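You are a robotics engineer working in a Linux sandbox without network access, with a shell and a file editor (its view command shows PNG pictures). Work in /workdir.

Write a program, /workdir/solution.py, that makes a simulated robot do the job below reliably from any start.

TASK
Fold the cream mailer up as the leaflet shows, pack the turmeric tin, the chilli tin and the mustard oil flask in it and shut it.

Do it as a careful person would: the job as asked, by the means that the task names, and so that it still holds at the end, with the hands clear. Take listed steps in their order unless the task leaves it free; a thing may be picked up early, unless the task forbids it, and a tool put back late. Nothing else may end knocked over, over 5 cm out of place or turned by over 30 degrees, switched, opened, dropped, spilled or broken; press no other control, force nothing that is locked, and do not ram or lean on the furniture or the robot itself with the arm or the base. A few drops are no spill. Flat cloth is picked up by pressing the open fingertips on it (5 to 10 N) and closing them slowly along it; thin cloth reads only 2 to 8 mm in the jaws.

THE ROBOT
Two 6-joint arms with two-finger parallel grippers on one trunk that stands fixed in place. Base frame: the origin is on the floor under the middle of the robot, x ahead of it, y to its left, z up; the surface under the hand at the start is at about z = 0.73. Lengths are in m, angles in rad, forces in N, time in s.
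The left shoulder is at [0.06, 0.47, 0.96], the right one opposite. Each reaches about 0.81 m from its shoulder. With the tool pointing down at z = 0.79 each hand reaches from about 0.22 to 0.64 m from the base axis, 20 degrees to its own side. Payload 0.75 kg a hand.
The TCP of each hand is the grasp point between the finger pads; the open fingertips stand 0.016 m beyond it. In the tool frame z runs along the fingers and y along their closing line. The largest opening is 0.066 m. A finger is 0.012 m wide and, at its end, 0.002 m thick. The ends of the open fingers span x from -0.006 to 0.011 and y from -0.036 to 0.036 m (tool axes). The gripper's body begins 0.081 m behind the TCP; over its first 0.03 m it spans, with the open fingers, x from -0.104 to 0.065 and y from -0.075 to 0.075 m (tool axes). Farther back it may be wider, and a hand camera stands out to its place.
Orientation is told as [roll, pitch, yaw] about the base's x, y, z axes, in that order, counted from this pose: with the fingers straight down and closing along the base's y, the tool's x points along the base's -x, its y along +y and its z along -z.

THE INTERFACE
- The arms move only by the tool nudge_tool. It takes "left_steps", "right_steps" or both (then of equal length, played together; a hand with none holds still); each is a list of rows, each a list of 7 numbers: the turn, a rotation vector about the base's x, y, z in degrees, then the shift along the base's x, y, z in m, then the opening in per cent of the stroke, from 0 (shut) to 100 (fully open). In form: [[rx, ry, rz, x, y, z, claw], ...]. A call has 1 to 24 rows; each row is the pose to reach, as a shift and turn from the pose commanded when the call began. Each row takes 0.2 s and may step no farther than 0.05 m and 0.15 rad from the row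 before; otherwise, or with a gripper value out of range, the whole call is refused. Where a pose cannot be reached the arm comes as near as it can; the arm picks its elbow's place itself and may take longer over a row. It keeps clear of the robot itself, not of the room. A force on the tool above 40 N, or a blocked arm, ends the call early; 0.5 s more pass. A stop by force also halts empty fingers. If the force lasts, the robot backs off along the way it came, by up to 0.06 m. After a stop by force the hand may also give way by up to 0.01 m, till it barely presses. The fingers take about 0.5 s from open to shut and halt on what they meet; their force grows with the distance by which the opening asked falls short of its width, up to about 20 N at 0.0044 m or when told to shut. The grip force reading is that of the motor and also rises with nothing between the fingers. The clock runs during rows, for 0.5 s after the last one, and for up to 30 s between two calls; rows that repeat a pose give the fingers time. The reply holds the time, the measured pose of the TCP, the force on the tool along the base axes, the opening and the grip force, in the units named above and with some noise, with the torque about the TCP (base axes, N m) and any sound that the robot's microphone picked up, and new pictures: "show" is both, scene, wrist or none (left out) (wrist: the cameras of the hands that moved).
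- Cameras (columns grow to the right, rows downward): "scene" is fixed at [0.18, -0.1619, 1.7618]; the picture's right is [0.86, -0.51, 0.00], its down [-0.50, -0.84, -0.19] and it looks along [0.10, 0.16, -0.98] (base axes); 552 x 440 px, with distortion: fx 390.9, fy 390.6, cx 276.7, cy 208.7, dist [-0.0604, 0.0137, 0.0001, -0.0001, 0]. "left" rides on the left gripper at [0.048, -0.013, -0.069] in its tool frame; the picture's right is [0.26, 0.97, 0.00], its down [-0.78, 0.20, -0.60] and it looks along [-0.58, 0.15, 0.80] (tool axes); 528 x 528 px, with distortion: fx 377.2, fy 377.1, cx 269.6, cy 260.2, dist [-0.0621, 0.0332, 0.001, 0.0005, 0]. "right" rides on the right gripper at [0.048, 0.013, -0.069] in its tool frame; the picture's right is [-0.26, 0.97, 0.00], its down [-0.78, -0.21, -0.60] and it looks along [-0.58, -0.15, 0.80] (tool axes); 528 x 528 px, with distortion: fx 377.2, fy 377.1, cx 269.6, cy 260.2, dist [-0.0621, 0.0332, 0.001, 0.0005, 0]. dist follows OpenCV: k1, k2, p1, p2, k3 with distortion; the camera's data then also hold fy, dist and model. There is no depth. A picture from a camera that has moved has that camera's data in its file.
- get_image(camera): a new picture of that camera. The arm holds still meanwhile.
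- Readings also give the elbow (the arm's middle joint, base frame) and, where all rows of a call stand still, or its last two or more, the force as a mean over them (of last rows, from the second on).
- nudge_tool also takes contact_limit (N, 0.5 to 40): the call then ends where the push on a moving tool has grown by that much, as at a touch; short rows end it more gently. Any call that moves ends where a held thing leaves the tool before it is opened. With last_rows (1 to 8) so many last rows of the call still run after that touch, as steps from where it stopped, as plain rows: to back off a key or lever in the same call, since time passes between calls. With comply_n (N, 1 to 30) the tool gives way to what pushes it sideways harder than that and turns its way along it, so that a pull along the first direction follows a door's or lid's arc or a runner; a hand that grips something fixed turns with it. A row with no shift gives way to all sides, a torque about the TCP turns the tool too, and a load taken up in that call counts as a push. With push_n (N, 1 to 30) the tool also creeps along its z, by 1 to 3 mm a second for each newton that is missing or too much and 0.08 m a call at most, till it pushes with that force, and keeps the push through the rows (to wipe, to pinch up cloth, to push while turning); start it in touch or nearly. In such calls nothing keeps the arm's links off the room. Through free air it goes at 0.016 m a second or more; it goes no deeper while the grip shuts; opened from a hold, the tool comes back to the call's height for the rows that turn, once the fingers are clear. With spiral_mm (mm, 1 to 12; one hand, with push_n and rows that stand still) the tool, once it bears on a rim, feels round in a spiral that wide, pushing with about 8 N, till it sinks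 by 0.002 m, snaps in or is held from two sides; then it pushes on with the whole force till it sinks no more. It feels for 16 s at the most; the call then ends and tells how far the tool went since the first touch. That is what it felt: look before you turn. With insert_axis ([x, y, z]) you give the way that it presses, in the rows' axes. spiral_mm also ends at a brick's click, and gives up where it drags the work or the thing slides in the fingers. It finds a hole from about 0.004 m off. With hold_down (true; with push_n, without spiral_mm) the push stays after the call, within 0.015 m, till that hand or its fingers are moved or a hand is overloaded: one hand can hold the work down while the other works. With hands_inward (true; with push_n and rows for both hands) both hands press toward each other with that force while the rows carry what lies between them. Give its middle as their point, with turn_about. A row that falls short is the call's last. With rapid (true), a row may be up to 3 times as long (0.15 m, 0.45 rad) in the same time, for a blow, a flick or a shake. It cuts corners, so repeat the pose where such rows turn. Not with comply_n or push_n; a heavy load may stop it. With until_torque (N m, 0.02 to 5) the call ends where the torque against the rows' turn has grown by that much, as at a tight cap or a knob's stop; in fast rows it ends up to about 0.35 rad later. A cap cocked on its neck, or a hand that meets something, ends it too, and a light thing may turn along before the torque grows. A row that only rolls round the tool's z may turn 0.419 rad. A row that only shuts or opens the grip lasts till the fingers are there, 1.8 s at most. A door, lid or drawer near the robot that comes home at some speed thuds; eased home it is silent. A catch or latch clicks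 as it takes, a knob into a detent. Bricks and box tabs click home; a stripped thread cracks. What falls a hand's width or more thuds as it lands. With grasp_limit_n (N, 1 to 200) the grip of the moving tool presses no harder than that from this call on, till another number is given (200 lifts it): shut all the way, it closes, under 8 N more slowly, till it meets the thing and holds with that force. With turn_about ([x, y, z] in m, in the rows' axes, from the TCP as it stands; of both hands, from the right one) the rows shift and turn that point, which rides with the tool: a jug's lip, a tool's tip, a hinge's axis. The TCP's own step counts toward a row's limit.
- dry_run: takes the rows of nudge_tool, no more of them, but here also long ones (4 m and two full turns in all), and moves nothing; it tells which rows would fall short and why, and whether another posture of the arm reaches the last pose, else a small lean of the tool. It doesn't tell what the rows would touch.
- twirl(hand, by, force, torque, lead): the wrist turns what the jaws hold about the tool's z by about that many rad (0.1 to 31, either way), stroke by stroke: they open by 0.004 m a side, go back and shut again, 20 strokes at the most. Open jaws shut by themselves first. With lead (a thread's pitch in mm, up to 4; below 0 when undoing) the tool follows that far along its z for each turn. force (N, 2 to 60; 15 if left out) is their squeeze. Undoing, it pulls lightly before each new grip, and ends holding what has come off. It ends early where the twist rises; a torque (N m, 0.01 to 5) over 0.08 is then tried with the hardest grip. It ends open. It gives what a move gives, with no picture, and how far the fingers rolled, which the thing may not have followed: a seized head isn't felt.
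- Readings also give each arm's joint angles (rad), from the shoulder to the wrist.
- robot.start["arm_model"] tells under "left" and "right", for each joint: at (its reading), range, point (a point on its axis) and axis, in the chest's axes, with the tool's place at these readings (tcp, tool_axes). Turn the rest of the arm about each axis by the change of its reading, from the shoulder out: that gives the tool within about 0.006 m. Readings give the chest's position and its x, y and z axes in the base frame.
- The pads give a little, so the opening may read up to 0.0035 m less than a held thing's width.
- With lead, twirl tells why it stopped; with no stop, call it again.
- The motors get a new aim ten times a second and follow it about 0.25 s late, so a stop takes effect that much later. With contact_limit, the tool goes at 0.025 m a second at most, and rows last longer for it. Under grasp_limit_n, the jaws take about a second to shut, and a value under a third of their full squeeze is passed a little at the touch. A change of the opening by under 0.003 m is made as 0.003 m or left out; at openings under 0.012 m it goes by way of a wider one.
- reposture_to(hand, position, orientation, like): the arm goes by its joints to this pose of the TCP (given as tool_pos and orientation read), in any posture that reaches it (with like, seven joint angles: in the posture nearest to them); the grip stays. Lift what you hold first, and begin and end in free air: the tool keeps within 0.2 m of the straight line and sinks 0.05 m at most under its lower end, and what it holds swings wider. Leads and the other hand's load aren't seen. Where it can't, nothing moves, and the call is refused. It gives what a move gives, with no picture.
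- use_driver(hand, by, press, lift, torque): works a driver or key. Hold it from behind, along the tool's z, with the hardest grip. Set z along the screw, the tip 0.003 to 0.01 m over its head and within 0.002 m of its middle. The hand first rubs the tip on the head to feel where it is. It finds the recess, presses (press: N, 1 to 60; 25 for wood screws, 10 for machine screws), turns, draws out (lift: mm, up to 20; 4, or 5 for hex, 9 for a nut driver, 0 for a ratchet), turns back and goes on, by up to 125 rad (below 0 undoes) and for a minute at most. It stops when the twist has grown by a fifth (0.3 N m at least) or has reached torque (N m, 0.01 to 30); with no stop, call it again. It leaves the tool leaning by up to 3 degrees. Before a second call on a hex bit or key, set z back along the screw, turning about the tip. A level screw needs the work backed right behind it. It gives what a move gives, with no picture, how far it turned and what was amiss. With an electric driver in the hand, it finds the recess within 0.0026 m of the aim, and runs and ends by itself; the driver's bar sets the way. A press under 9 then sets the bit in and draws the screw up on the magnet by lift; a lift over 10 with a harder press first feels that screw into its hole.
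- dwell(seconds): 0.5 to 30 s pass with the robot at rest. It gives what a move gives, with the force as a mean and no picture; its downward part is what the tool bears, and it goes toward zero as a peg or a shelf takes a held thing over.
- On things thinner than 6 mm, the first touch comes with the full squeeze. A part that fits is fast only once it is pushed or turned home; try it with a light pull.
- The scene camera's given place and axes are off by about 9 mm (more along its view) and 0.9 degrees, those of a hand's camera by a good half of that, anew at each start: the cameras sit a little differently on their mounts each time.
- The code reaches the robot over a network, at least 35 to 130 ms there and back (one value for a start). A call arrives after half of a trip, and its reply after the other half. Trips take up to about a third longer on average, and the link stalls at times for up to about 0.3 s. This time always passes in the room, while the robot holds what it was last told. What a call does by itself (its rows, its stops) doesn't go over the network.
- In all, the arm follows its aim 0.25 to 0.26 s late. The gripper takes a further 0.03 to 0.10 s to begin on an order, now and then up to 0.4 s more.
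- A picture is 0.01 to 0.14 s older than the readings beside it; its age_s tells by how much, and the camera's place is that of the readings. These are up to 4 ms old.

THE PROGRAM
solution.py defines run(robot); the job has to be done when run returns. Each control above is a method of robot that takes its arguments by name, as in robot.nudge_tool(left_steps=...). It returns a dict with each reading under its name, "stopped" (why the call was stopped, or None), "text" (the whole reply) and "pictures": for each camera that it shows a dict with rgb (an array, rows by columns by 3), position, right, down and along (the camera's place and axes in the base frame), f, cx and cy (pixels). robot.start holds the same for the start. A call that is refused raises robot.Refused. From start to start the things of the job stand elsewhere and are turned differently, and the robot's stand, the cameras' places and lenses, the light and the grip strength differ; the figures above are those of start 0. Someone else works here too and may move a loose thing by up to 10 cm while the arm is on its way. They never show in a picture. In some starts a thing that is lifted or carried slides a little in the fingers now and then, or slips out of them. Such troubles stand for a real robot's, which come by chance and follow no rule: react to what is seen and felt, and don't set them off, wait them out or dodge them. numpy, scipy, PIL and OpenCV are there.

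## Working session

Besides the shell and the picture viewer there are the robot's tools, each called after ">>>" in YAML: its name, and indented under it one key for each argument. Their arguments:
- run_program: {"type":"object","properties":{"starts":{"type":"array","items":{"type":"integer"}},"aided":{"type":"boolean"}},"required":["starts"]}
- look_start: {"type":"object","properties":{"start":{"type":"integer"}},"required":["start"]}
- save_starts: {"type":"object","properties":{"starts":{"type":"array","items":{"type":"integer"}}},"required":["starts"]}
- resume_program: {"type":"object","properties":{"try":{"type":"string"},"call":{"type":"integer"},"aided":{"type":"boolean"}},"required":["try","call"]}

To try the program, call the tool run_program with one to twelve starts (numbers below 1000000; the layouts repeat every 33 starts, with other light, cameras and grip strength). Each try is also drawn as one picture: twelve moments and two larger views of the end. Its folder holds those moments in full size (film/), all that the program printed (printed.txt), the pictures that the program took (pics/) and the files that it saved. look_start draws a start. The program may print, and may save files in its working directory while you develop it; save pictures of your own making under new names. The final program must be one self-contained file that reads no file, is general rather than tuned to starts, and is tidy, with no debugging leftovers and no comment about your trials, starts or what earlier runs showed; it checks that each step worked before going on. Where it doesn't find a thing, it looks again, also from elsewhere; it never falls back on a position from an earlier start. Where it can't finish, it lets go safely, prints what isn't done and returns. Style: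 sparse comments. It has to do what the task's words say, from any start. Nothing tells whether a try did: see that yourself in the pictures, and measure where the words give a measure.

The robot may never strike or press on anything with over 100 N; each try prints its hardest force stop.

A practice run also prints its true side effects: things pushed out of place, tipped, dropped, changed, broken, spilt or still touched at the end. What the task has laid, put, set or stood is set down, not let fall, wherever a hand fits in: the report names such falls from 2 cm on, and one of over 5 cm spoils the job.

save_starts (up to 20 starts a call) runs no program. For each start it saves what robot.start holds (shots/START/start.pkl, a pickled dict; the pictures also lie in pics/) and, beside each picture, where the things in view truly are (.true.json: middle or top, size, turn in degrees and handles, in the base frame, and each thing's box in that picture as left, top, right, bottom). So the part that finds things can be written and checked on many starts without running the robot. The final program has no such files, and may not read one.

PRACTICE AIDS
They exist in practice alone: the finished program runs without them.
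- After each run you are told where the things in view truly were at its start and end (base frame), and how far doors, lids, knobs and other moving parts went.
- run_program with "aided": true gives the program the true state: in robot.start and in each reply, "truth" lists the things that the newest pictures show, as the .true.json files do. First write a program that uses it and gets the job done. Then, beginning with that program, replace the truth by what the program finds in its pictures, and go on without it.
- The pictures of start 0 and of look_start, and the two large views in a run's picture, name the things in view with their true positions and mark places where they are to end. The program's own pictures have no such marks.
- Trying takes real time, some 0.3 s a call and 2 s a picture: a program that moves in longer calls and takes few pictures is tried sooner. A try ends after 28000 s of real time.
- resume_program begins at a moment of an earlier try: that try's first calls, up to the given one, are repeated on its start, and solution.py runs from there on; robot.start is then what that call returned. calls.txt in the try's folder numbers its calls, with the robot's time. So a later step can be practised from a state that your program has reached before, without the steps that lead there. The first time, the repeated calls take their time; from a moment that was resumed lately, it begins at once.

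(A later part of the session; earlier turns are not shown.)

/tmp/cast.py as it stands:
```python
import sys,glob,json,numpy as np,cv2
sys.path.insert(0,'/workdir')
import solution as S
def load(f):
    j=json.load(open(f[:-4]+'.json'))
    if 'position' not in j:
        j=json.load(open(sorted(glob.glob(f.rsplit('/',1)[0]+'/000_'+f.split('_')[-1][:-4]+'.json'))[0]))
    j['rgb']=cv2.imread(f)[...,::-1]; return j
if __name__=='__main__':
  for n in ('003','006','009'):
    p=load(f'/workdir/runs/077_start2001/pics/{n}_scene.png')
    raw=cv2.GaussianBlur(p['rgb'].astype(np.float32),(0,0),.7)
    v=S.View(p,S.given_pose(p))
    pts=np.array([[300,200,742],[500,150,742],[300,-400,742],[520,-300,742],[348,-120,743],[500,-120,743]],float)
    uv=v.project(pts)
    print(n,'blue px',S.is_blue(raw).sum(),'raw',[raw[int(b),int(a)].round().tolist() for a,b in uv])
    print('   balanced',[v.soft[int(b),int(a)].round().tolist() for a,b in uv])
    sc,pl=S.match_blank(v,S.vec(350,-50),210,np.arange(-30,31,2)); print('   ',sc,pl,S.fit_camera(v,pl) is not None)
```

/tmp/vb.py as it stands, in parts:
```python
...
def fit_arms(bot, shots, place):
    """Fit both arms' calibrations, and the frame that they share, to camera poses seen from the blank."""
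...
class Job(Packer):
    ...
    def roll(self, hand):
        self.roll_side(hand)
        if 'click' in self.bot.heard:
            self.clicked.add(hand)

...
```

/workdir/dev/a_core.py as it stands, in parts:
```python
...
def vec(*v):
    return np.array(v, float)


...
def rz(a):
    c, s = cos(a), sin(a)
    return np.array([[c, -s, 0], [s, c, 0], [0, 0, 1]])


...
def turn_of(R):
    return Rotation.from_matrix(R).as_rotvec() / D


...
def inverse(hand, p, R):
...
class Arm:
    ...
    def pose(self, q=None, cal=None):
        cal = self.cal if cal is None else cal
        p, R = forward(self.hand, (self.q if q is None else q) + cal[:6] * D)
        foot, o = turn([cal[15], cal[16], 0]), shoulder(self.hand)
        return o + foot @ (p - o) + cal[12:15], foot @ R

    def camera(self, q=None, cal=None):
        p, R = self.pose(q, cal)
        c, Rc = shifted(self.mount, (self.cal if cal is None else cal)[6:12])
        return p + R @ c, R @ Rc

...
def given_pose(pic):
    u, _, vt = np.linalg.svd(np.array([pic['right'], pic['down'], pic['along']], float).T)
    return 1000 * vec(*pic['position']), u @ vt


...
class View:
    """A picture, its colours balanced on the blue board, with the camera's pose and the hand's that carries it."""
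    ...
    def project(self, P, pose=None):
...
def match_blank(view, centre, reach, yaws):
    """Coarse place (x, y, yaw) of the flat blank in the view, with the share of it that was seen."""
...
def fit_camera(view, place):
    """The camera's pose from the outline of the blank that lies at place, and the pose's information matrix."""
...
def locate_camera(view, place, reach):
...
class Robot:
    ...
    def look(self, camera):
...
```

View /tmp/m.png

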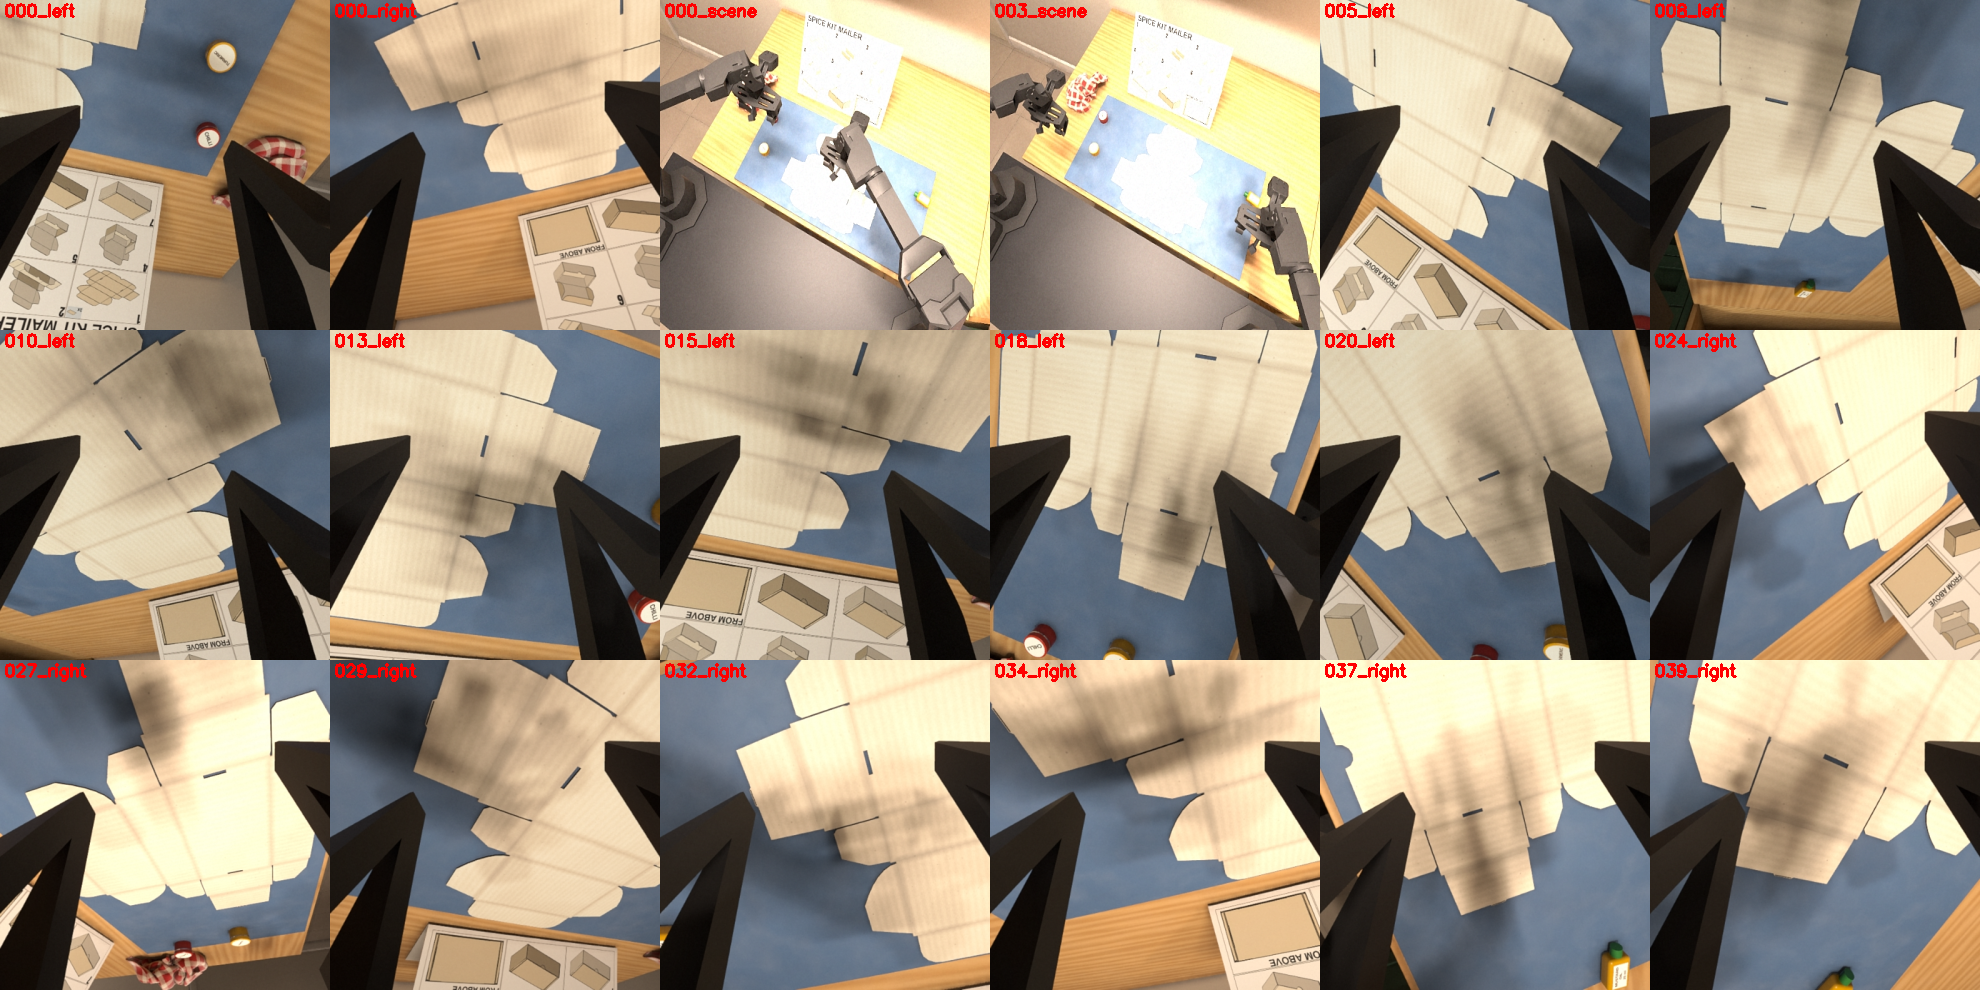

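```bash
cd /workdir; cat runs/085_start4973/calls.txt | head -50 | cut -c1-200; cat > /tmp/r73.py <<'E'
import sys; sys.path.insert(0,'/tmp')
from cast import *
R='/workdir/runs/085_start4973/pics/'
for n in ('000','003','044','085'):
    p=load(R+n+'_scene.png'); v=S.View(p,S.given_pose(p))
    sc,pl=S.match_blank(v,S.vec(350,-50),210,np.arange(-30,31,2)); f=S.fit_camera(v,pl)
    print(n,sc,pl,f is not None, None if f is None else (f[0][0]-v.pose[0]).round(1), None if f is None else S.turn_of(f[0][1]@v.pose[1].T).round(2))
    if n=='003': place=pl; cv2.imwrite('/tmp/bal.png',np.hstack([p['rgb'],np.clip(v.soft,0,255).astype(np.uint8)])[...,::-1])
for f in sorted(glob.glob(R+'0[0-3]*t.png')):
    p=load(f); v=S.View(p,S.given_pose(p)); g=v.pose
    sc,seen=S.match_blank(v,place,45,place[2]+np.arange(-8,9,2))
    r=S.locate_camera(v,place,45)
    print(f[-13:],round(sc,2),seen.round(1),None if r is None else ((r[0][0]-g[0]).round(1),S.turn_of(r[0][1]@g[1].T).round(1)))
E
python3 /tmp/r73.py
```

```text
1 1.5 s reposture_to
2 3.4 s reposture_to
3 3.5 s get_image
4 6.4 s nudge_tool
5 6.4 s get_image
6 10.3 s nudge_tool
7 10.3 s get_image
8 12.8 s nudge_tool
9 12.9 s get_image
10 15.5 s nudge_tool
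11 15.6 s get_image
12 17.4 s nudge_tool
13 17.5 s get_image
14 21.1 s nudge_tool
15 21.2 s get_image
16 23.4 s nudge_tool
17 23.5 s get_image
18 26.5 s nudge_tool
19 28.9 s nudge_tool
20 28.9 s get_image
21 32.8 s nudge_tool
22 32.9 s get_image
23 35.3 s nudge_tool
24 35.4 s get_image
25 38.0 s nudge_tool
26 38.1 s get_image
27 39.9 s nudge_tool
28 40.0 s get_image
29 43.7 s nudge_tool
30 43.7 s get_image
31 46.0 s nudge_tool
32 46.0 s get_image
33 48.7 s nudge_tool
34 50.1 s reposture_to
35 51.2 s reposture_to
36 51.2 s get_image
37 54.7 s nudge_tool
38 54.8 s get_image
39 58.6 s nudge_tool
40 58.7 s get_image
41 61.1 s nudge_tool
42 61.2 s get_image
43 63.8 s nudge_tool
44 63.9 s get_image
45 65.7 s nudge_tool
46 65.8 s get_image
47 69.4 s nudge_tool
48 69.5 s get_image
49 71.7 s nudge_tool
50 71.8 s get_image
000 0.486461877822876 [359. -35.   0.] True [ -1.7  -5.1 -10.2] [ 0.47 -0.15 -0.48]
003 0.5672354698181152 [359. -35.   0.] True [ 9.1 -5.8 -5. ] [ 0.51  0.51 -0.51]
044 0.5431171655654907 [359. -35.   0.] True [  5.1 -35.3 -13.9] [ 2.12  0.2  -0.2 ]
085 0.5594994425773621 [362. -35.   0.] True [  5.8 -26.5 -12.3] [ 1.61  0.07 -0.17]
/000_left.png 0.19 [341. -20.   0.] (array([ -0.7, -24.1,   5.2]), array([ 1.5, -2.4,  0.9]))
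000_right.png 0.37 [347. -38.   2.] (array([ 14.6, -17.6, -13.5]), array([ 2.8, -0.4, -1.8]))
/005_left.png 0.36 [347. -23.   0.] (array([  0.1, -13.5,   0.8]), array([ 0.5, -1.6,  0.8]))
/008_left.png 0.36 [338. -14.   0.] (array([  9.6, -13.3,   3.6]), array([-0.7, -2.6,  0.5]))
/010_left.png 0.21 [320. -14.   6.] (array([  4.5, -11.8,   5.3]), array([-0.4, -2.1, -0.1]))
/013_left.png 0.3 [341. -23.  -2.] (array([  0.8, -16. ,   3.4]), array([ 0.2, -2.1,  0.8]))
/015_left.png 0.22 [344. -17.  -2.] (array([ -1.3, -18.2,   1.9]), array([-0.2, -2.1,  0.3]))
/018_left.png 0.31 [362.  -8.   2.] (array([ -2.8, -24.3,   8.9]), array([-1.5, -1. , -0.1]))
/020_left.png 0.25 [359. -17.   2.] (array([ -3.4, -21.7,   5.4]), array([-1. , -1.2,  0. ]))
024_right.png 0.4 [326. -17.   4.] (array([ 20.2, -14.4, -13.2]), array([ 1.3, -1.1, -4.3]))
027_right.png 0.47 [335. -50.   4.] (array([ 13.1,  -5.8, -13.2]), array([ 3. , -0.5, -2.9]))
029_right.png 0.35 [332. -29.   4.] (array([ 18. , -11.4, -12.9]), array([ 3. , -0.7, -2.9]))
032_right.png 0.3 [341. -29.   4.] (array([ 12.2, -18.7, -15.6]), array([ 2.3, -1.1, -2.9]))
034_right.png 0.25 [341. -29.   4.] (array([ 17.3, -18.3, -12.4]), array([ 2.7, -0.8, -2.5]))
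037_right.png 0.28 [347. -38.   6.] (array([  8.8, -19.7, -12.3]), array([ 2.5,  0.3, -2.5]))
039_right.png 0.25 [341. -29.   6.] (array([ 13.7, -20.9, -12. ]), array([ 2.4, -0.4, -3.1]))
```

>>> save_starts:
  starts: [4973,4978]

```text
shots/4973: start.pkl, pics/000_scene.true.json, pics/000_right.true.json, pics/000_left.true.json
shots/4978: start.pkl, pics/000_scene.true.json, pics/000_right.true.json, pics/000_left.true.json
```

View /tmp/bal.png

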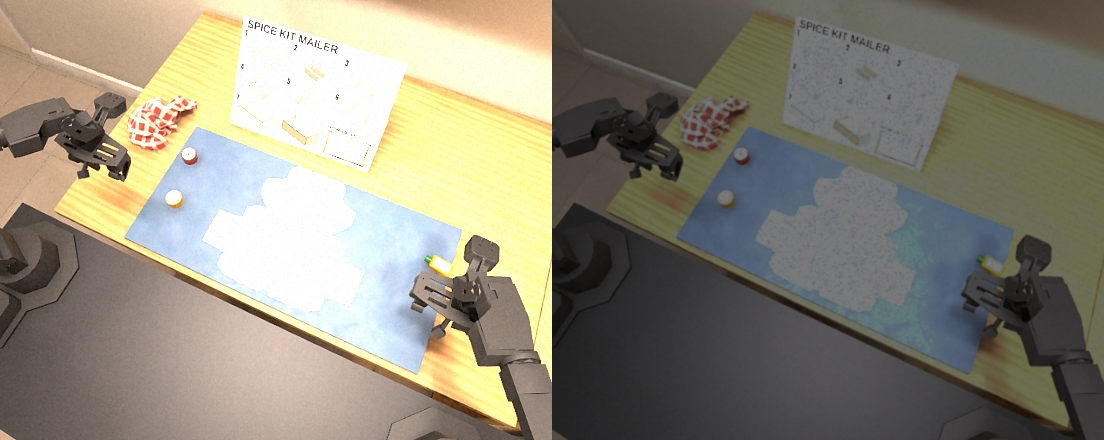

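```bash
cd /workdir; cat > /tmp/r73b.py <<'E'
import sys,pickle; sys.path.insert(0,'/tmp')
from cast import *
np.set_printoptions(linewidth=200,suppress=True,precision=2)
def replay(R,n,lo=0,hi=45):
    st=pickle.load(open(f'/workdir/shots/{n}/start.pkl','rb'))
    class Fake:
        start=st; pic=None
        def get_image(s,camera): return {'pictures':{camera:s.pic}}
    fk=Fake(); bot=S.Robot(fk)
    fs=[f for f in sorted(glob.glob(R+'/pics/*.png')) if lo<int(f.split('/')[-1][:3])<hi]
    shots=[]; place=None
    for f in fs:
        cam=f.split('_')[-1][:-4]; fk.pic=load(f)
        if cam=='scene':
            if place is not None: break
            sc=bot.look('scene'); s_,place=S.match_blank(sc,S.vec(350,-50),210,np.arange(-30,31,2)); continue
        arm=bot.arms[cam]; c,Rc=S.given_pose(fk.pic); Rr=Rc@arm.mount[1].T; arm.q=S.inverse(cam,c-Rr@arm.mount[0],Rr)
        v=bot.look(cam); r=S.locate_camera(v,place,45)
        if r: shots.append((cam,v,*r))
    pl,mis=S.fit_arms(bot,shots,place)
    return bot,shots,place,pl,mis
if __name__=='__main__':
  for lo,hi in ((0,43),(43,84),(84,130)):
    bot,shots,place,pl,mis=replay('/workdir/runs/085_start4973',4973,lo,hi)
    print(place,pl,mis); 
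    for h in S.HANDS: print(h,bot.arms[h].cal)
E
python3 /tmp/r73b.py; cat shots/4973/pics/000_scene.true.json | head -60
```

```text
[359. -35.   0.] [354.91 -19.01  -0.04] [2.41 1.95 8.54 1.37 3.04 1.84 1.65 1.18 1.97 2.06 1.52 1.24 0.97 1.33]
left [ 0.49  0.29 -0.17 -1.23 -1.92  1.1   6.31  3.72 -4.07 -0.57  0.07 -0.15 -0.1   0.86  0.85 -0.16 -0.12]
right [-0.68  0.15  0.19  2.03 -2.33  0.93 -7.6  -5.9  12.27 -0.16 -0.48  0.12  0.26 -1.5  -0.09 -0.05 -0.28]
[359. -35.   0.] [354.94 -19.55  -0.08] [1.23 2.06 8.98 1.31 2.28 1.51 1.37 0.72 1.12 1.37 0.57 1.69 0.77 1.6 ]
left [ 0.48  0.52 -0.44 -1.27 -1.84  1.1   6.43  3.45 -4.71 -0.63  0.07 -0.15 -0.55  1.03  0.12 -0.24 -0.13]
right [-0.67 -0.04  0.33  2.04 -2.31  0.94 -7.52 -5.92 12.67 -0.16 -0.51  0.12  0.72 -1.65 -0.14 -0.11 -0.28]
[362. -35.   0.] [355.42 -18.88  -0.05] [1.42 1.27 6.48 0.97 1.95 1.57 2.34 1.03 0.84 1.4  1.02 1.74 0.89 1.16]
left [ 0.4   0.27 -0.32 -1.24 -1.86  1.04  6.27  3.62 -4.86 -0.59  0.08 -0.15 -0.39  0.74 -0.09 -0.1  -0.05]
right [-0.68  0.12  0.15  2.04 -2.29  0.9  -7.57 -5.95 12.51 -0.17 -0.51  0.13  0.66 -1.38  0.24 -0.13 -0.27]
{"time_s": 0.0, "things": [{"name": "cream mailer", "centre": [0.348, -0.02, 0.743], "size": [0.181, 0.102, 0.002], "yaw": -90.0, "tilt": 0, "foot_top_z": [0.742, 0.744], "box": [239, 224, 323, 289]}, {"name": "turmeric tin", "centre": [0.367, 0.297, 0.755], "size": [0.041, 0.041, 0.026], "yaw": -112.0, "tilt": 0, "foot_top_z": [0.742, 0.768], "box": [166, 190, 183, 209]}, {"name": "cream mailer inside", "top": [0.352, -0.02, 0.744], "size": [0.142, 0.076], "yaw": -90.0}, {"name": "chilli tin", "centre": [0.498, 0.328, 0.755], "size": [0.041, 0.041, 0.026], "yaw": 38.0, "tilt": 0, "foot_top_z": [0.742, 0.768], "box": [191, 154, 198, 165]}, {"name": "mustard oil flask",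 "centre": [0.481, -0.376, 0.752], "size": [0.066, 0.034, 0.021], "yaw": 80.0, "tilt": 0, "foot_top_z": [0.742, 0.763], "box": [424, 255, 454, 278]}, {"name": "cream mailer right outer wall", "centre": [0.348, -0.137, 0.743], "moves": "turns", "axis": [-1.0, 0.0, 0.0], "pivot": [0.348, -0.111, 0.743], "now": 0.0, "shut_open": [90.0, 0.0], "box": [307, 253, 343, 299]}, {"name": "cream mailer right front ear", "centre": [0.273, -0.13, 0.743], "handles": [[0.276, -0.147, 0.743]], "moves": "turns", "axis": [-1.0, 0.0, 0.0], "pivot": [0.27, -0.108, 0.743], "now": -0.0, "shut_open": [90.0, 0.0], "box": [298, 290, 323, 312]}, {"name": "cream mailer right wall top", "centre": [0.348, -0.165, 0.743], "moves": "turns", "axis": [-1.0, 0.0, 0.0], "pivot": [0.348, -0.163, 0.743], "now": -0.0, "shut_open": [90.0, 0.0], "box": [327, 261, 344, 299]}, {"name": "cream mailer front wall", "centre": [0.271, -0.02, 0.743], "moves": "turns", "axis": [0.0, 1.0, 0.0], "pivot": [0.297, -0.02, 0.743], "now": 0.0, "shut_open": [90.0, 0.0], "box": [230, 260, 307, 308]}, {"name": "cream mailer right back ear", "centre": [0.423, -0.13, 0.743], "handles": [[0.419, -0.147, 0.743]], "moves": "turns", "axis": [-1.0, 0.0, 0.0], "pivot": [0.425, -0.108, 0.743], "now": 0.0, "shut_open": [90.0, 0.0], "box": [323, 245, 345, 258]}, {"name": "cream mailer back wall", "centre": [0.425, -0.02, 0.743], "moves": "turns", "axis": [0.0, -1.0, 0.0], "pivot": [0.399, -0.02, 0.743], "now": -0.0, "shut_open": [90.0, 0.0], "box": [258, 208, 324, 252]}, {"name": "cream mailer right inner wall", "centre": [0.348, -0.193, 0.743], "handles": [[0.348, -0.211, 0.743]], "moves": "turns", "axis": [-1.0, 0.0, 0.0], "pivot": [0.348, -0.168, 0.743], "now": -0.0, "shut_open": [90.0, 0.0], "box": [330, 262, 363, 307]}, {"name": "blue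 styling board", "centre": [0.413, -0.02, 0.736], "size": [0.78, 0.38, 0.012], "yaw": -90.0, "tilt": 0, "foot_top_z": [0.73, 0.742], "box": [124, 129, 462, 374]}, {"name": "cream mailer right lid wing", "centre": [0.502, -0.122, 0.743], "handles": [[0.513, -0.138, 0.743]], "moves": "turns", "axis": [-1.0, 0.0, 0.0], "pivot": [0.5, -0.102, 0.743], "now": 0.0, "shut_open": [90.0, 0.0]}, {"name": "cream mailer left inner wall", "centre": [0.348, 0.153, 0.743], "handles": [[0.348, 0.171, 0.743]], "moves": "turns", "axis": [1.0, 0.0, 0.0], "pivot": [0.348, 0.128, 0.743], "now": -0.0, "shut_open": [90.0, 0.0], "box": [203, 210, 237, 249]}, {"name": "cream mailer lid", "centre": [0.501, -0.02, 0.743], "moves": "turns", "axis": [0.0, -1.0, 0.0], "pivot": [0.451, -0.02, 0.743], "now": -0.0, "shut_open": [90.0, 0.0], "box": [270, 178, 300, 212]}]}
```

```bash
cd /workdir; cat > /tmp/r73c.py <<'E'
import sys; sys.path.insert(0,'/tmp')
from r73b import *
bot,shots,place,pl,mis=replay('/workdir/runs/085_start4973',4973,0,43)
out=[]
h,v,pose,H=shots[2]
pl2,mis2=S.fit_arms(bot,shots[:2]+shots[3:],place); print(pl2,mis2)
for h_ in S.HANDS: print(h_,bot.arms[h_].cal)
for P,plc in ((pose,place),(bot.arms[h].camera(v.q),pl2)):
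    im=cv2.resize(v.rgb[...,::-1],None,fx=1.7,fy=1.7)
    B=np.c_[S.BLANK,np.zeros(len(S.BLANK))]@S.rz(plc[2]).T+[plc[0],plc[1],743.5]
    B=np.concatenate([np.linspace(a,b,8) for a,b in zip(B,np.roll(B,-1,0))])
    for u in v.project(B,P)*1.7+.35: 
        if np.abs(u).max()<3000: cv2.circle(im,tuple(int(x) for x in u.round()),1,(0,0,255),-1)
    out.append(im)
cv2.imwrite('/tmp/m.png',np.hstack(out))
print(np.sqrt(np.diag(np.linalg.inv(H))))
E
python3 /tmp/r73c.py
```

```text
[355.31 -19.06  -0.08] [1.39 1.03 1.02 2.53 2.01 0.94 1.19 1.97 2.06 1.52 1.23 0.97 1.33]
left [ 0.45  0.12 -0.3  -1.27 -1.83  1.07  6.13  3.65 -4.35 -0.59  0.05 -0.15 -0.19  0.71  0.11 -0.05  0.07]
right [-0.72  0.16  0.19  2.03 -2.33  0.92 -7.6  -5.9  12.27 -0.16 -0.48  0.13  0.33 -1.34 -0.09 -0.05 -0.28]
[0.27 0.23 0.36 0.05 0.07 0.04]
```

View /tmp/m.png

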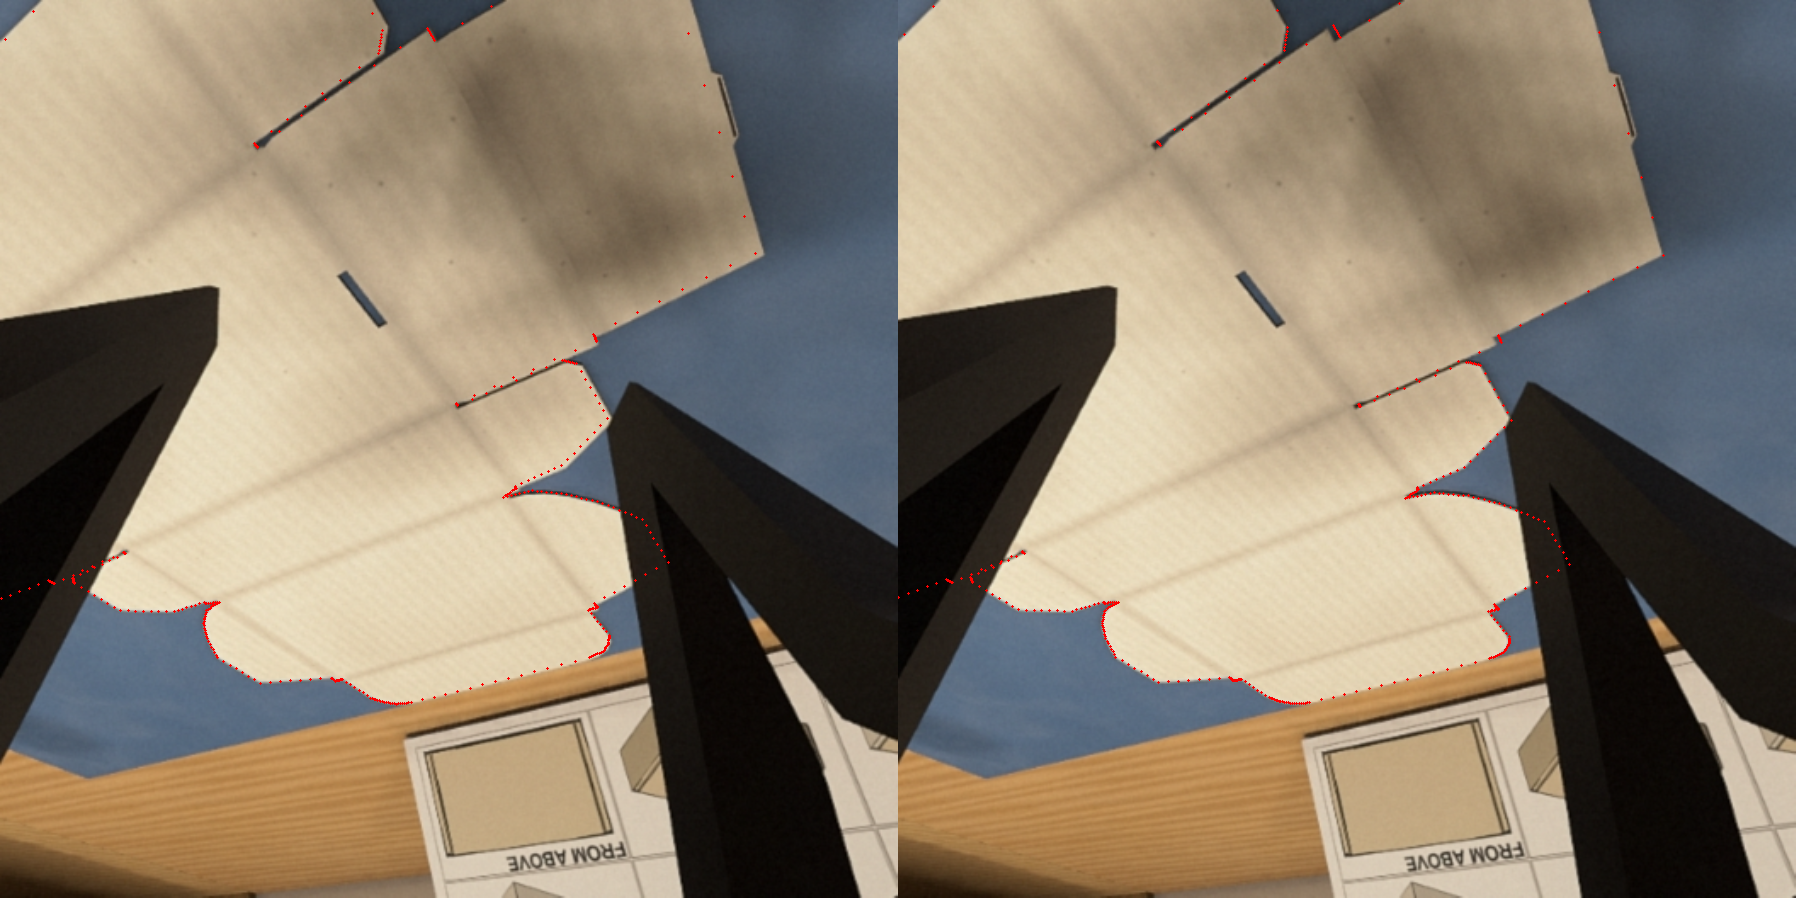

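```bash
cd /workdir; for d in runs/07[467]_* runs/08[45]_*; do n=${d##*start}; [ -f shots/$n/start.pkl ] || echo -n "$n, "; done; echo; cat dev/c_box.py dev/d_see.py
```

```text
330, 332, 333, 335, 340, 344, 352, 356, 357, 358, 360, 362, 1001, 1006, 1009, 1012, 1015, 1017, 1020, 1023, 1026, 1029, 1031, 1034, 1981, 1984, 1987, 1989, 1992, 1993, 1995, 1997, 1998, 2000, 2001, 2001, 4952, 4955, 4960, 4964, 4972, 4974, 4976, 4979, 4981, 4982, 


# ---------------------------------------------------------------- the mailer

Panel = namedtuple('Panel', 'parent pivot axis outline')


def panels():
    """The blank's panels as they lie flat, with x toward the lid. The base can rock up about its back crease."""
    def both(half):
        return half + [(x, -y) for x, y in half[::-1]]

    found = {
        'base': Panel('board', (51, 0), (0, 1, 0), both([(-51, 91), (51, 91)])),
        'front': Panel('base', (-51, 0), (0, 1, 0), both([(-103.1, 88), (-51, 88)])),
        'back': Panel('base', (51, 0), (0, -1, 0), both([(51, 88), (103, 88)])),
        'lid': Panel('back', (103, 0), (0, -1, 0), both([(103, 82.5), (203, 82.5)])),
        'tuck': Panel('lid', (203, 0), (0, -1, 0),
                      both([(203, 78.7), (231.9, 78.8), (239.5, 75.6), (246.5, 69.8), (249.4, 60.3)]))}
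    ear = [(53.1, 88), (53.6, 132), (57.1, 135.5), (85.7, 135.5), (100.2, 110.4), (101.6, 88)]
    wing = [(105.2, 82.5), (107.6, 93.9), (116.3, 105.2), (129, 115.9), (147.4, 126.8), (183.3, 126.8), (198.9, 82.5)]
    for hand, s in SIDE.items():
        for name, parent, pivot, outline in (
                ('front ear', 'front', 88, [(-x, y) for x, y in ear]),
                ('back ear', 'back', 88, ear),
                ('wing', 'lid', 82.5, wing),
                ('outer', 'base', 91, [(-52, 91), (-52, 143), (52, 143), (52, 91)]),
                ('top', f'{hand} outer', 143, [(-50, 143), (-50, 148), (50, 148), (50, 143)]),
                ('inner', f'{hand} top', 148, [(-49, 148), (-46, 198.4), (46, 198.4), (49, 148)])):
            found[f'{hand} {name}'] = Panel(parent, (0, pivot * s), (s, 0, 0), [(x, y * s) for x, y in outline])
    return found


PANELS = panels()


class Box:
    """Where the mailer lies (x, y, yaw) and how far each of its creases is folded."""

    def __init__(self, place):
        self.place = vec(*place)
        self.folds = dict.fromkeys(PANELS, 0.)
        self.locked = set()

    def frames(self):
        found = {'board': (vec(*self.place[:2], BOARD_Z), rz(self.place[2]))}
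        for name, fold in self.folds.items():
            parent, pivot, axis, _ = PANELS[name]
            (p, R), o, T = found[parent], vec(*pivot, 1), rx(fold * axis[0]) if axis[0] else ry(fold * axis[1])
            found[name] = p + R @ (o - T @ o), R @ T
        return {name: found[name] for name in PANELS}

    def side_folds(self, hand):
        return self.folds[f'{hand} outer'], self.folds[f'{hand} top'] + self.folds[f'{hand} inner']

    def side_edge(self, hand):
        """How far out from its crease, and how high, the free edge of a side wall is."""
        angles = np.cumsum([self.folds[f'{hand} {part}'] for part in ('outer', 'top', 'inner')])
        return cos(angles) @ [52, 5, 50.4], sin(angles) @ [52, 5, 50.4]

    def point(self, x, y, z):
        return rz(self.place[2]) @ vec(x, y, z) + [*self.place[:2], BOARD_Z]

    def local(self, hand, p):
        return (p - self.point(0, 0, 0)) @ rz(self.place[2]) * [1, SIDE[hand], 1]

    def pose(self, hand, tip, slant, gap=0., finger=0, push=(0, 0, 0)):
        """A hand's pose in the mailer's frame, told as for the left hand; the right hand's is its mirror image.

        slant is how far the fingers point off the vertical toward x and toward y, and their spin.
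        """
        s, R = SIDE[hand], rz(self.place[2])
        mirror = vec(1, s, 1)
        axes = lean(np.arctan2(slant[1] * s, slant[0]) / D, np.hypot(slant[0], slant[1]), slant[2] * s)
        return at(self.point(*(mirror * tip)), R @ axes, gap, finger * s, R @ (mirror * push))


# ---------------------------------------------------------------- seeing the mailer

HINGES = list(PANELS)[1:]
WAYS = 12


def panel_edges():
    """Points along the panels' edges, with their panel, direction and outward way, and each panel's bounding lines."""
    def on_hinge(name, point):
        _, pivot, axis, _ = PANELS[name]
        return abs((point - pivot) @ np.abs(axis[1::-1])) < 2.2

    rows, bounds = [], np.zeros((len(PANELS), 10, 3))
    for k, (name, panel) in enumerate(PANELS.items()):
        corners = vec(*panel.outline)
        for i, (a, b) in enumerate(zip(corners, np.roll(corners, -1, 0))):
            length, t = np.linalg.norm(b - a), unit(b - a)
            out = vec(t[1], -t[0]) * np.sign(vec(t[1], -t[0]) @ (a - corners.mean(0)))
            bounds[k, i] = *out, -out @ a
            if not any(p.parent == name and on_hinge(n, a) and on_hinge(n, b) for n, p in PANELS.items()):
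                crease = k > 0 and on_hinge(name, a) and on_hinge(name, b)
                count = max(1, round(length / 5))
                rows += [(k, crease, *(a + t * length * (j + .5) / count), 1, *t, 0, *out, 0) for j in range(count)]
    rows = np.array(rows)
    return rows[:, 0].astype(int), rows[:, 1] > 0, rows[:, 2:].reshape(-1, 3, 3), bounds


EDGE_PANEL, EDGE_IS_CREASE, EDGE_AXES, BOUNDS = panel_edges()
CORNERS = np.array([[(*panel.outline[min(i, len(panel.outline) - 1)], 1) for i in range(10)] for panel in PANELS.values()])


class Shape:
    """The mailer's panels and edges in the base frame."""

    def __init__(self, box):
        self.p, self.R = map(np.array, zip(*box.frames().values()))
        self.points, self.along, self.out = np.einsum('nij,nkj->kni', self.R[EDGE_PANEL], EDGE_AXES)
        self.points += self.p[EDGE_PANEL]
        self.corners = self.p[:, None] + CORNERS @ self.R.transpose(0, 2, 1)
        folds = np.abs(vec(*box.folds.values()))
        shown = vec(*[not (name in box.locked and 'ear' in name) for name in PANELS])
        self.weight = np.where(EDGE_IS_CREASE, .6 * np.clip(folds / 40 - .25, 0, 1)[EDGE_PANEL], 1) * shown[EDGE_PANEL]

    def hidden(self, eye, points):
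        local = (np.r_[[eye], points] - self.p[:, None]) @ self.R
        ray, local = local[:, :1] - local[:, 1:], local[:, 1:]
        share = (1 - local[..., 2]) / (ray[..., 2] + 1e-9)
        hit = local + ray * share[..., None]
        hit[..., 2] = 1
        within = (BOUNDS @ hit.transpose(0, 2, 1)).max(1) < .5
        return (within & (share < 1) & (share * np.linalg.norm(eye - points, axis=1) > 2.5)).any(0)

    def visible(self, eye):
        """An edge whose cut is turned away from the eye shows the rim of its near face."""
        normal, to_eye = self.R[EDGE_PANEL, :, 2], eye - self.points
        away = ((self.out * to_eye).sum(1) < 0) | EDGE_IS_CREASE
        return self.points + normal * (CARD / 2 * away * np.sign((normal * to_eye).sum(1)))[:, None]


class Sight:
    """What a view shows: where there is card (+1) and board or table (-1), and how strong an edge runs in each direction."""

    def __init__(self, view, board):
        self.view, self.pose, self.covered = view, view.pose, view.covered()
        red, blue = view.soft[..., 0], view.soft[..., 2]
        card = (red > .97 * blue) & (blue > .52 * red) & (red > 45)
        wood, on_board = (blue < .56 * red) & (red > 90), view.mask(board)
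        self.card = ((card.astype(np.float32) - is_blue(view.soft)) * on_board - wood * (1 - on_board)) * ~self.covered
        self.worth = 1 if view.hand else 3
        logs = np.log(view.rgb[..., ::2].astype(np.float32) + 15)
        v, u = np.mgrid[-7:8, -7:8]
        self.edges = []
        for angle in np.arange(WAYS) * 180 / WAYS:
            along, across = u * cos(angle) + v * sin(angle), v * cos(angle) - u * sin(angle)
            kernel = across * np.exp(-along ** 2 / 18 - across ** 2 / 1.3)
            slope = (cv2.filter2D(logs, -1, kernel / (kernel * across).sum()) ** 2).mean(-1)
            self.edges.append(cv2.GaussianBlur(slope / (slope + .05 ** 2), (0, 0), 1.))
        self.edges = np.concatenate(self.edges)

    def strength(self, uv, way):
        return self.view.sample(uv + np.stack([0 * way, way * self.view.size[1]], -1)[:, None], self.edges)

    def trace(self, shape):
        """The edge points that the view should show: their numbers, pixels, steps in pixels and directions."""
        view = self.view
        points = shape.visible(view.pose[0])
        uv = view.project(points)
        k = np.flatnonzero(view.inside(uv) & (shape.weight > 0))
        k = k[~self.covered[uv[k, 1].astype(int), uv[k, 0].astype(int)]]
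        k = k[~shape.hidden(view.pose[0], shape.points[k])]
        step = (view.project(points[k] + shape.along[k]) - uv[k]) * 5
        return k, uv[k], step, np.round(np.arctan2(step[:, 1], step[:, 0]) / np.pi * WAYS).astype(int) % WAYS

    def silhouette(self, shape):
        mask = np.zeros(self.card.shape, np.uint8)
        for outline in np.round(np.clip(self.view.project(shape.corners), -2e3, 2e3) * 16).astype(np.int32):
            cv2.fillConvexPoly(mask, outline, 1, shift=4)
        return mask

    def score(self, shape, slack):
        k, uv, step, way = self.trace(shape)
        total = cv2.sumElems(cv2.copyTo(self.card, self.silhouette(shape)))[0] / 5
        if len(k):
            length, t = np.linalg.norm(step, axis=1), unit(step)
            found = self.strength(uv[:, None] + t[:, None, ::-1] * [1, -1] * vec(-slack, 0, slack)[:, None], way).max(1)
            (u, v), (tu, tv) = uv.T.astype(np.float32), t.T.astype(np.float32)
            i, j = np.nonzero((np.abs(u[:, None] - u) < 9) & (np.abs(v[:, None] - v) < 9))
            du, dv = u[i] - u[j], v[i] - v[j]
            same = ((np.abs(du * tu[j] + dv * tv[j]) < length[j] / 2 + .01) & (np.abs(dv * tu[j] - du * tv[j]) < 2 + slack)
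                    & (np.abs(tu[i] * tu[j] + tv[i] * tv[j]) > .95))
            doubles = np.bincount(j, same, len(k))
            total += ((found - .4) * length * shape.weight[k] / np.maximum(doubles, 1)).sum()
        return total * self.worth


def shift_box(sight, box, reach):
    """Move the mailer to where its outline best covers the card in the scene view."""
    view, start, best = sight.view, box.place, (-np.inf, None)
    card = cv2.copyMakeBorder(sight.card, *[reach] * 4, cv2.BORDER_CONSTANT, value=0)
    middle = view.project(box.point(0, 0, 25))
    for yaw in np.arange(-reach, reach + 1, 3) * .7:
        box.place = start + [0, 0, yaw]
        mask = sight.silhouette(Shape(box))
        x, y, w, h = cv2.boundingRect(mask)
        scores = cv2.matchTemplate(card[y:y + h + 2 * reach, x:x + w + 2 * reach],
                                   mask[y:y + h, x:x + w].astype(np.float32), cv2.TM_CCORR)
        _, score, _, spot = cv2.minMaxLoc(scores)
        if score > best[0]:
            best = score, vec(*view.on_plane(middle + spot - reach, BOARD_Z + 25)[0, :2], box.place[2])
    box.place = best[1]


def support(sights, box, slack=1.5):
    shape = Shape(box)
    return sum(sight.score(shape, slack) for sight in sights)


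def chain_moves(names):
    """Changes of hinges that follow each other, singly and such that the last panel stays about where it is."""
    return [{name: 1} for name in names] + [{a: 1, b: -k} for a, b in zip(names, names[1:]) for k in (1, 2)]


def place_moves(box):
    """Changes of place, also such that the upright walls lean to keep their tops where they are."""
    moves = [{'x': 1}, {'y': 1}, {'yaw': .5}]
    if box.folds['front'] > 50:
        moves += [{'x': 1, 'front': -1.1}]
        if box.folds['back'] > 50:
            moves += [{'x': 1, 'back': .45}, {'x': 1, 'front': -1.1, 'back': .45}, {'x': 1, 'front': -1.1, 'back': 1.1, 'lid': -1.1}]
    return [move for move in moves if box.locked.isdisjoint(move)]


def climb(sights, box, moves, steps):
    """Make moves for as long as the views bear the model out better."""
    best, state = support(sights, box), (box.place, box.folds)
    for step in steps:
        for _ in range(8):
            before = best
            for move, size in itertools.product(moves, (step, -step)):
                box.place = state[0] + size * vec(*[move.get(key, 0) for key in ('x', 'y', 'yaw')])
                box.folds = {name: fold + size * move.get(name, 0) for name, fold in state[1].items()}
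                if (new := support(sights, box)) > best + 2 * step:
                    best, state = new, (box.place, box.folds)
            if best == before:
                break
    box.place, box.folds = state
    return best


def choose(sights, box, options):
    """Take that one of the optional angles which, after a little change, the views bear out best."""
    def score(option):
        box.folds = {**box.folds, **option}
        return support(sights, box, 2.5)

    found = []
    for option in sorted(options, key=score)[-3:]:
        box.folds = {**box.folds, **option}
        found.append((climb(sights, box, chain_moves([name for name in option if name != 'base']), (4, 2)), box.folds))
    box.folds = max(found, key=lambda f: f[0])[1]


def refine(sights, box, names, reaches):
    """Fit place and hinges to the nearest edges, while each camera may lie a little off its reading."""
    start = np.r_[box.place, [box.folds[n] for n in names], np.zeros(3 * len(sights))]
    spread = np.r_[10, 10, 4, np.full(len(names), 2.), np.full(3 * len(sights), 1.)]

    def apply(x):
        box.place = x[:3].copy()
        box.folds.update(zip(names, x[3:]))
        for sight, offset in zip(sights, x[3 + len(names):].reshape(-1, 3)):
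            sight.view.pose = sight.pose[0] + offset, sight.pose[1]
        return Shape(box)

    x = start.copy()
    for reach in reaches:
        shape, marks = apply(x), []
        for sight in sights:
            k, uv, step, way = sight.trace(shape)
            if not len(k):
                continue
            n, d = unit(step)[:, ::-1] * [1, -1], np.arange(-reach - 1, reach + 1.1, .5)
            profile = sight.strength(uv[:, None] + n[:, None] * d[:, None], way)
            crest = (profile >= np.roll(profile, 1, 1)) & (profile >= np.roll(profile, -1, 1)) & (np.abs(d) <= reach)
            offset, strength = peak(d, profile, profile * crest * np.exp(-.5 * (d / reach) ** 2))
            weight = np.clip(strength - .25, 0, 1) * shape.weight[k] * np.minimum(np.linalg.norm(step, axis=1), 8) / 8
            marks.append((sight.view, k, n, offset, weight / (1 + (2 * offset / reach) ** 2)))
        if not marks:
            return

        def pixels(shape):
            return np.concatenate([(view.project(shape.points[k]) * n).sum(1) for view, k, n, _, _ in marks])

        now = pixels(shape)
        J = np.array([pixels(apply(x + dx)) - now for dx in np.eye(len(x)) * .01]).T / .01
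        offset, weight = (np.concatenate([m[i] for m in marks]) for i in (3, 4))
        x += np.linalg.solve(J.T @ (J * weight[:, None]) + np.diag(spread ** -2.),
                             J.T @ (weight * offset) - (x - start) / spread ** 2)
    apply(x)


def angles_to_try(name):
    if name.endswith('outer'):
        hand = name.split()[0]
        return [{name: a, f'{hand} top': b / 2, f'{hand} inner': b / 2} for a in range(0, 91, 10) for b in range(0, 181, 20)]
    if name == 'back':
        return ([{'base': 0, 'back': a, 'lid': b} for a in range(0, 111, 5) for b in (0, 15)]
                + [{'base': a, 'back': a, 'lid': 0} for a in range(10, 50, 5)])
    return [{name: a} for a in range(-20, 96 if name == 'lid' else 136, 5)]


def fit_box(views, board, box, hoped):
    """Bring the model into line with the views, the scene's last, after an attempt to fold hinges to the hoped angles.

    Returns the share of the model's outline that is filled with card.
    """
    sights = [Sight(view, board) for view in views]
    found, start = [], (box.place, box.folds)
    for change in ({}, hoped) if hoped else ({},):
        box.place, box.folds = start[0], {**start[1], **change}
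        shift_box(sights[-1], box, 51)
        found.append((climb(sights, box, place_moves(box), (8, 4, 2)), box.place, box.folds))
    _, box.place, box.folds = max(found, key=lambda f: f[0])
    free = [name for name in HINGES if name not in box.locked]
    for _ in range(2):
        for name in hoped:
            if not name.endswith(('top', 'inner')):
                choose(sights, box, angles_to_try(name))
        for chain in (['front'], ['back', 'lid']):
            if box.folds[chain[0]] > 10:
                climb(sights, box, chain_moves([name for name in chain if name in free]), (3, 1.5))
        climb(sights, box, place_moves(box), (6, 2, 1))
        refine(sights, box, free, (3, 2, 2))
    inside = [sight.card[sight.silhouette(Shape(box)) > 0] for sight in sights]
    return min((card > 0).sum() / ((card != 0).sum() + 20) for card in inside if len(card))
```

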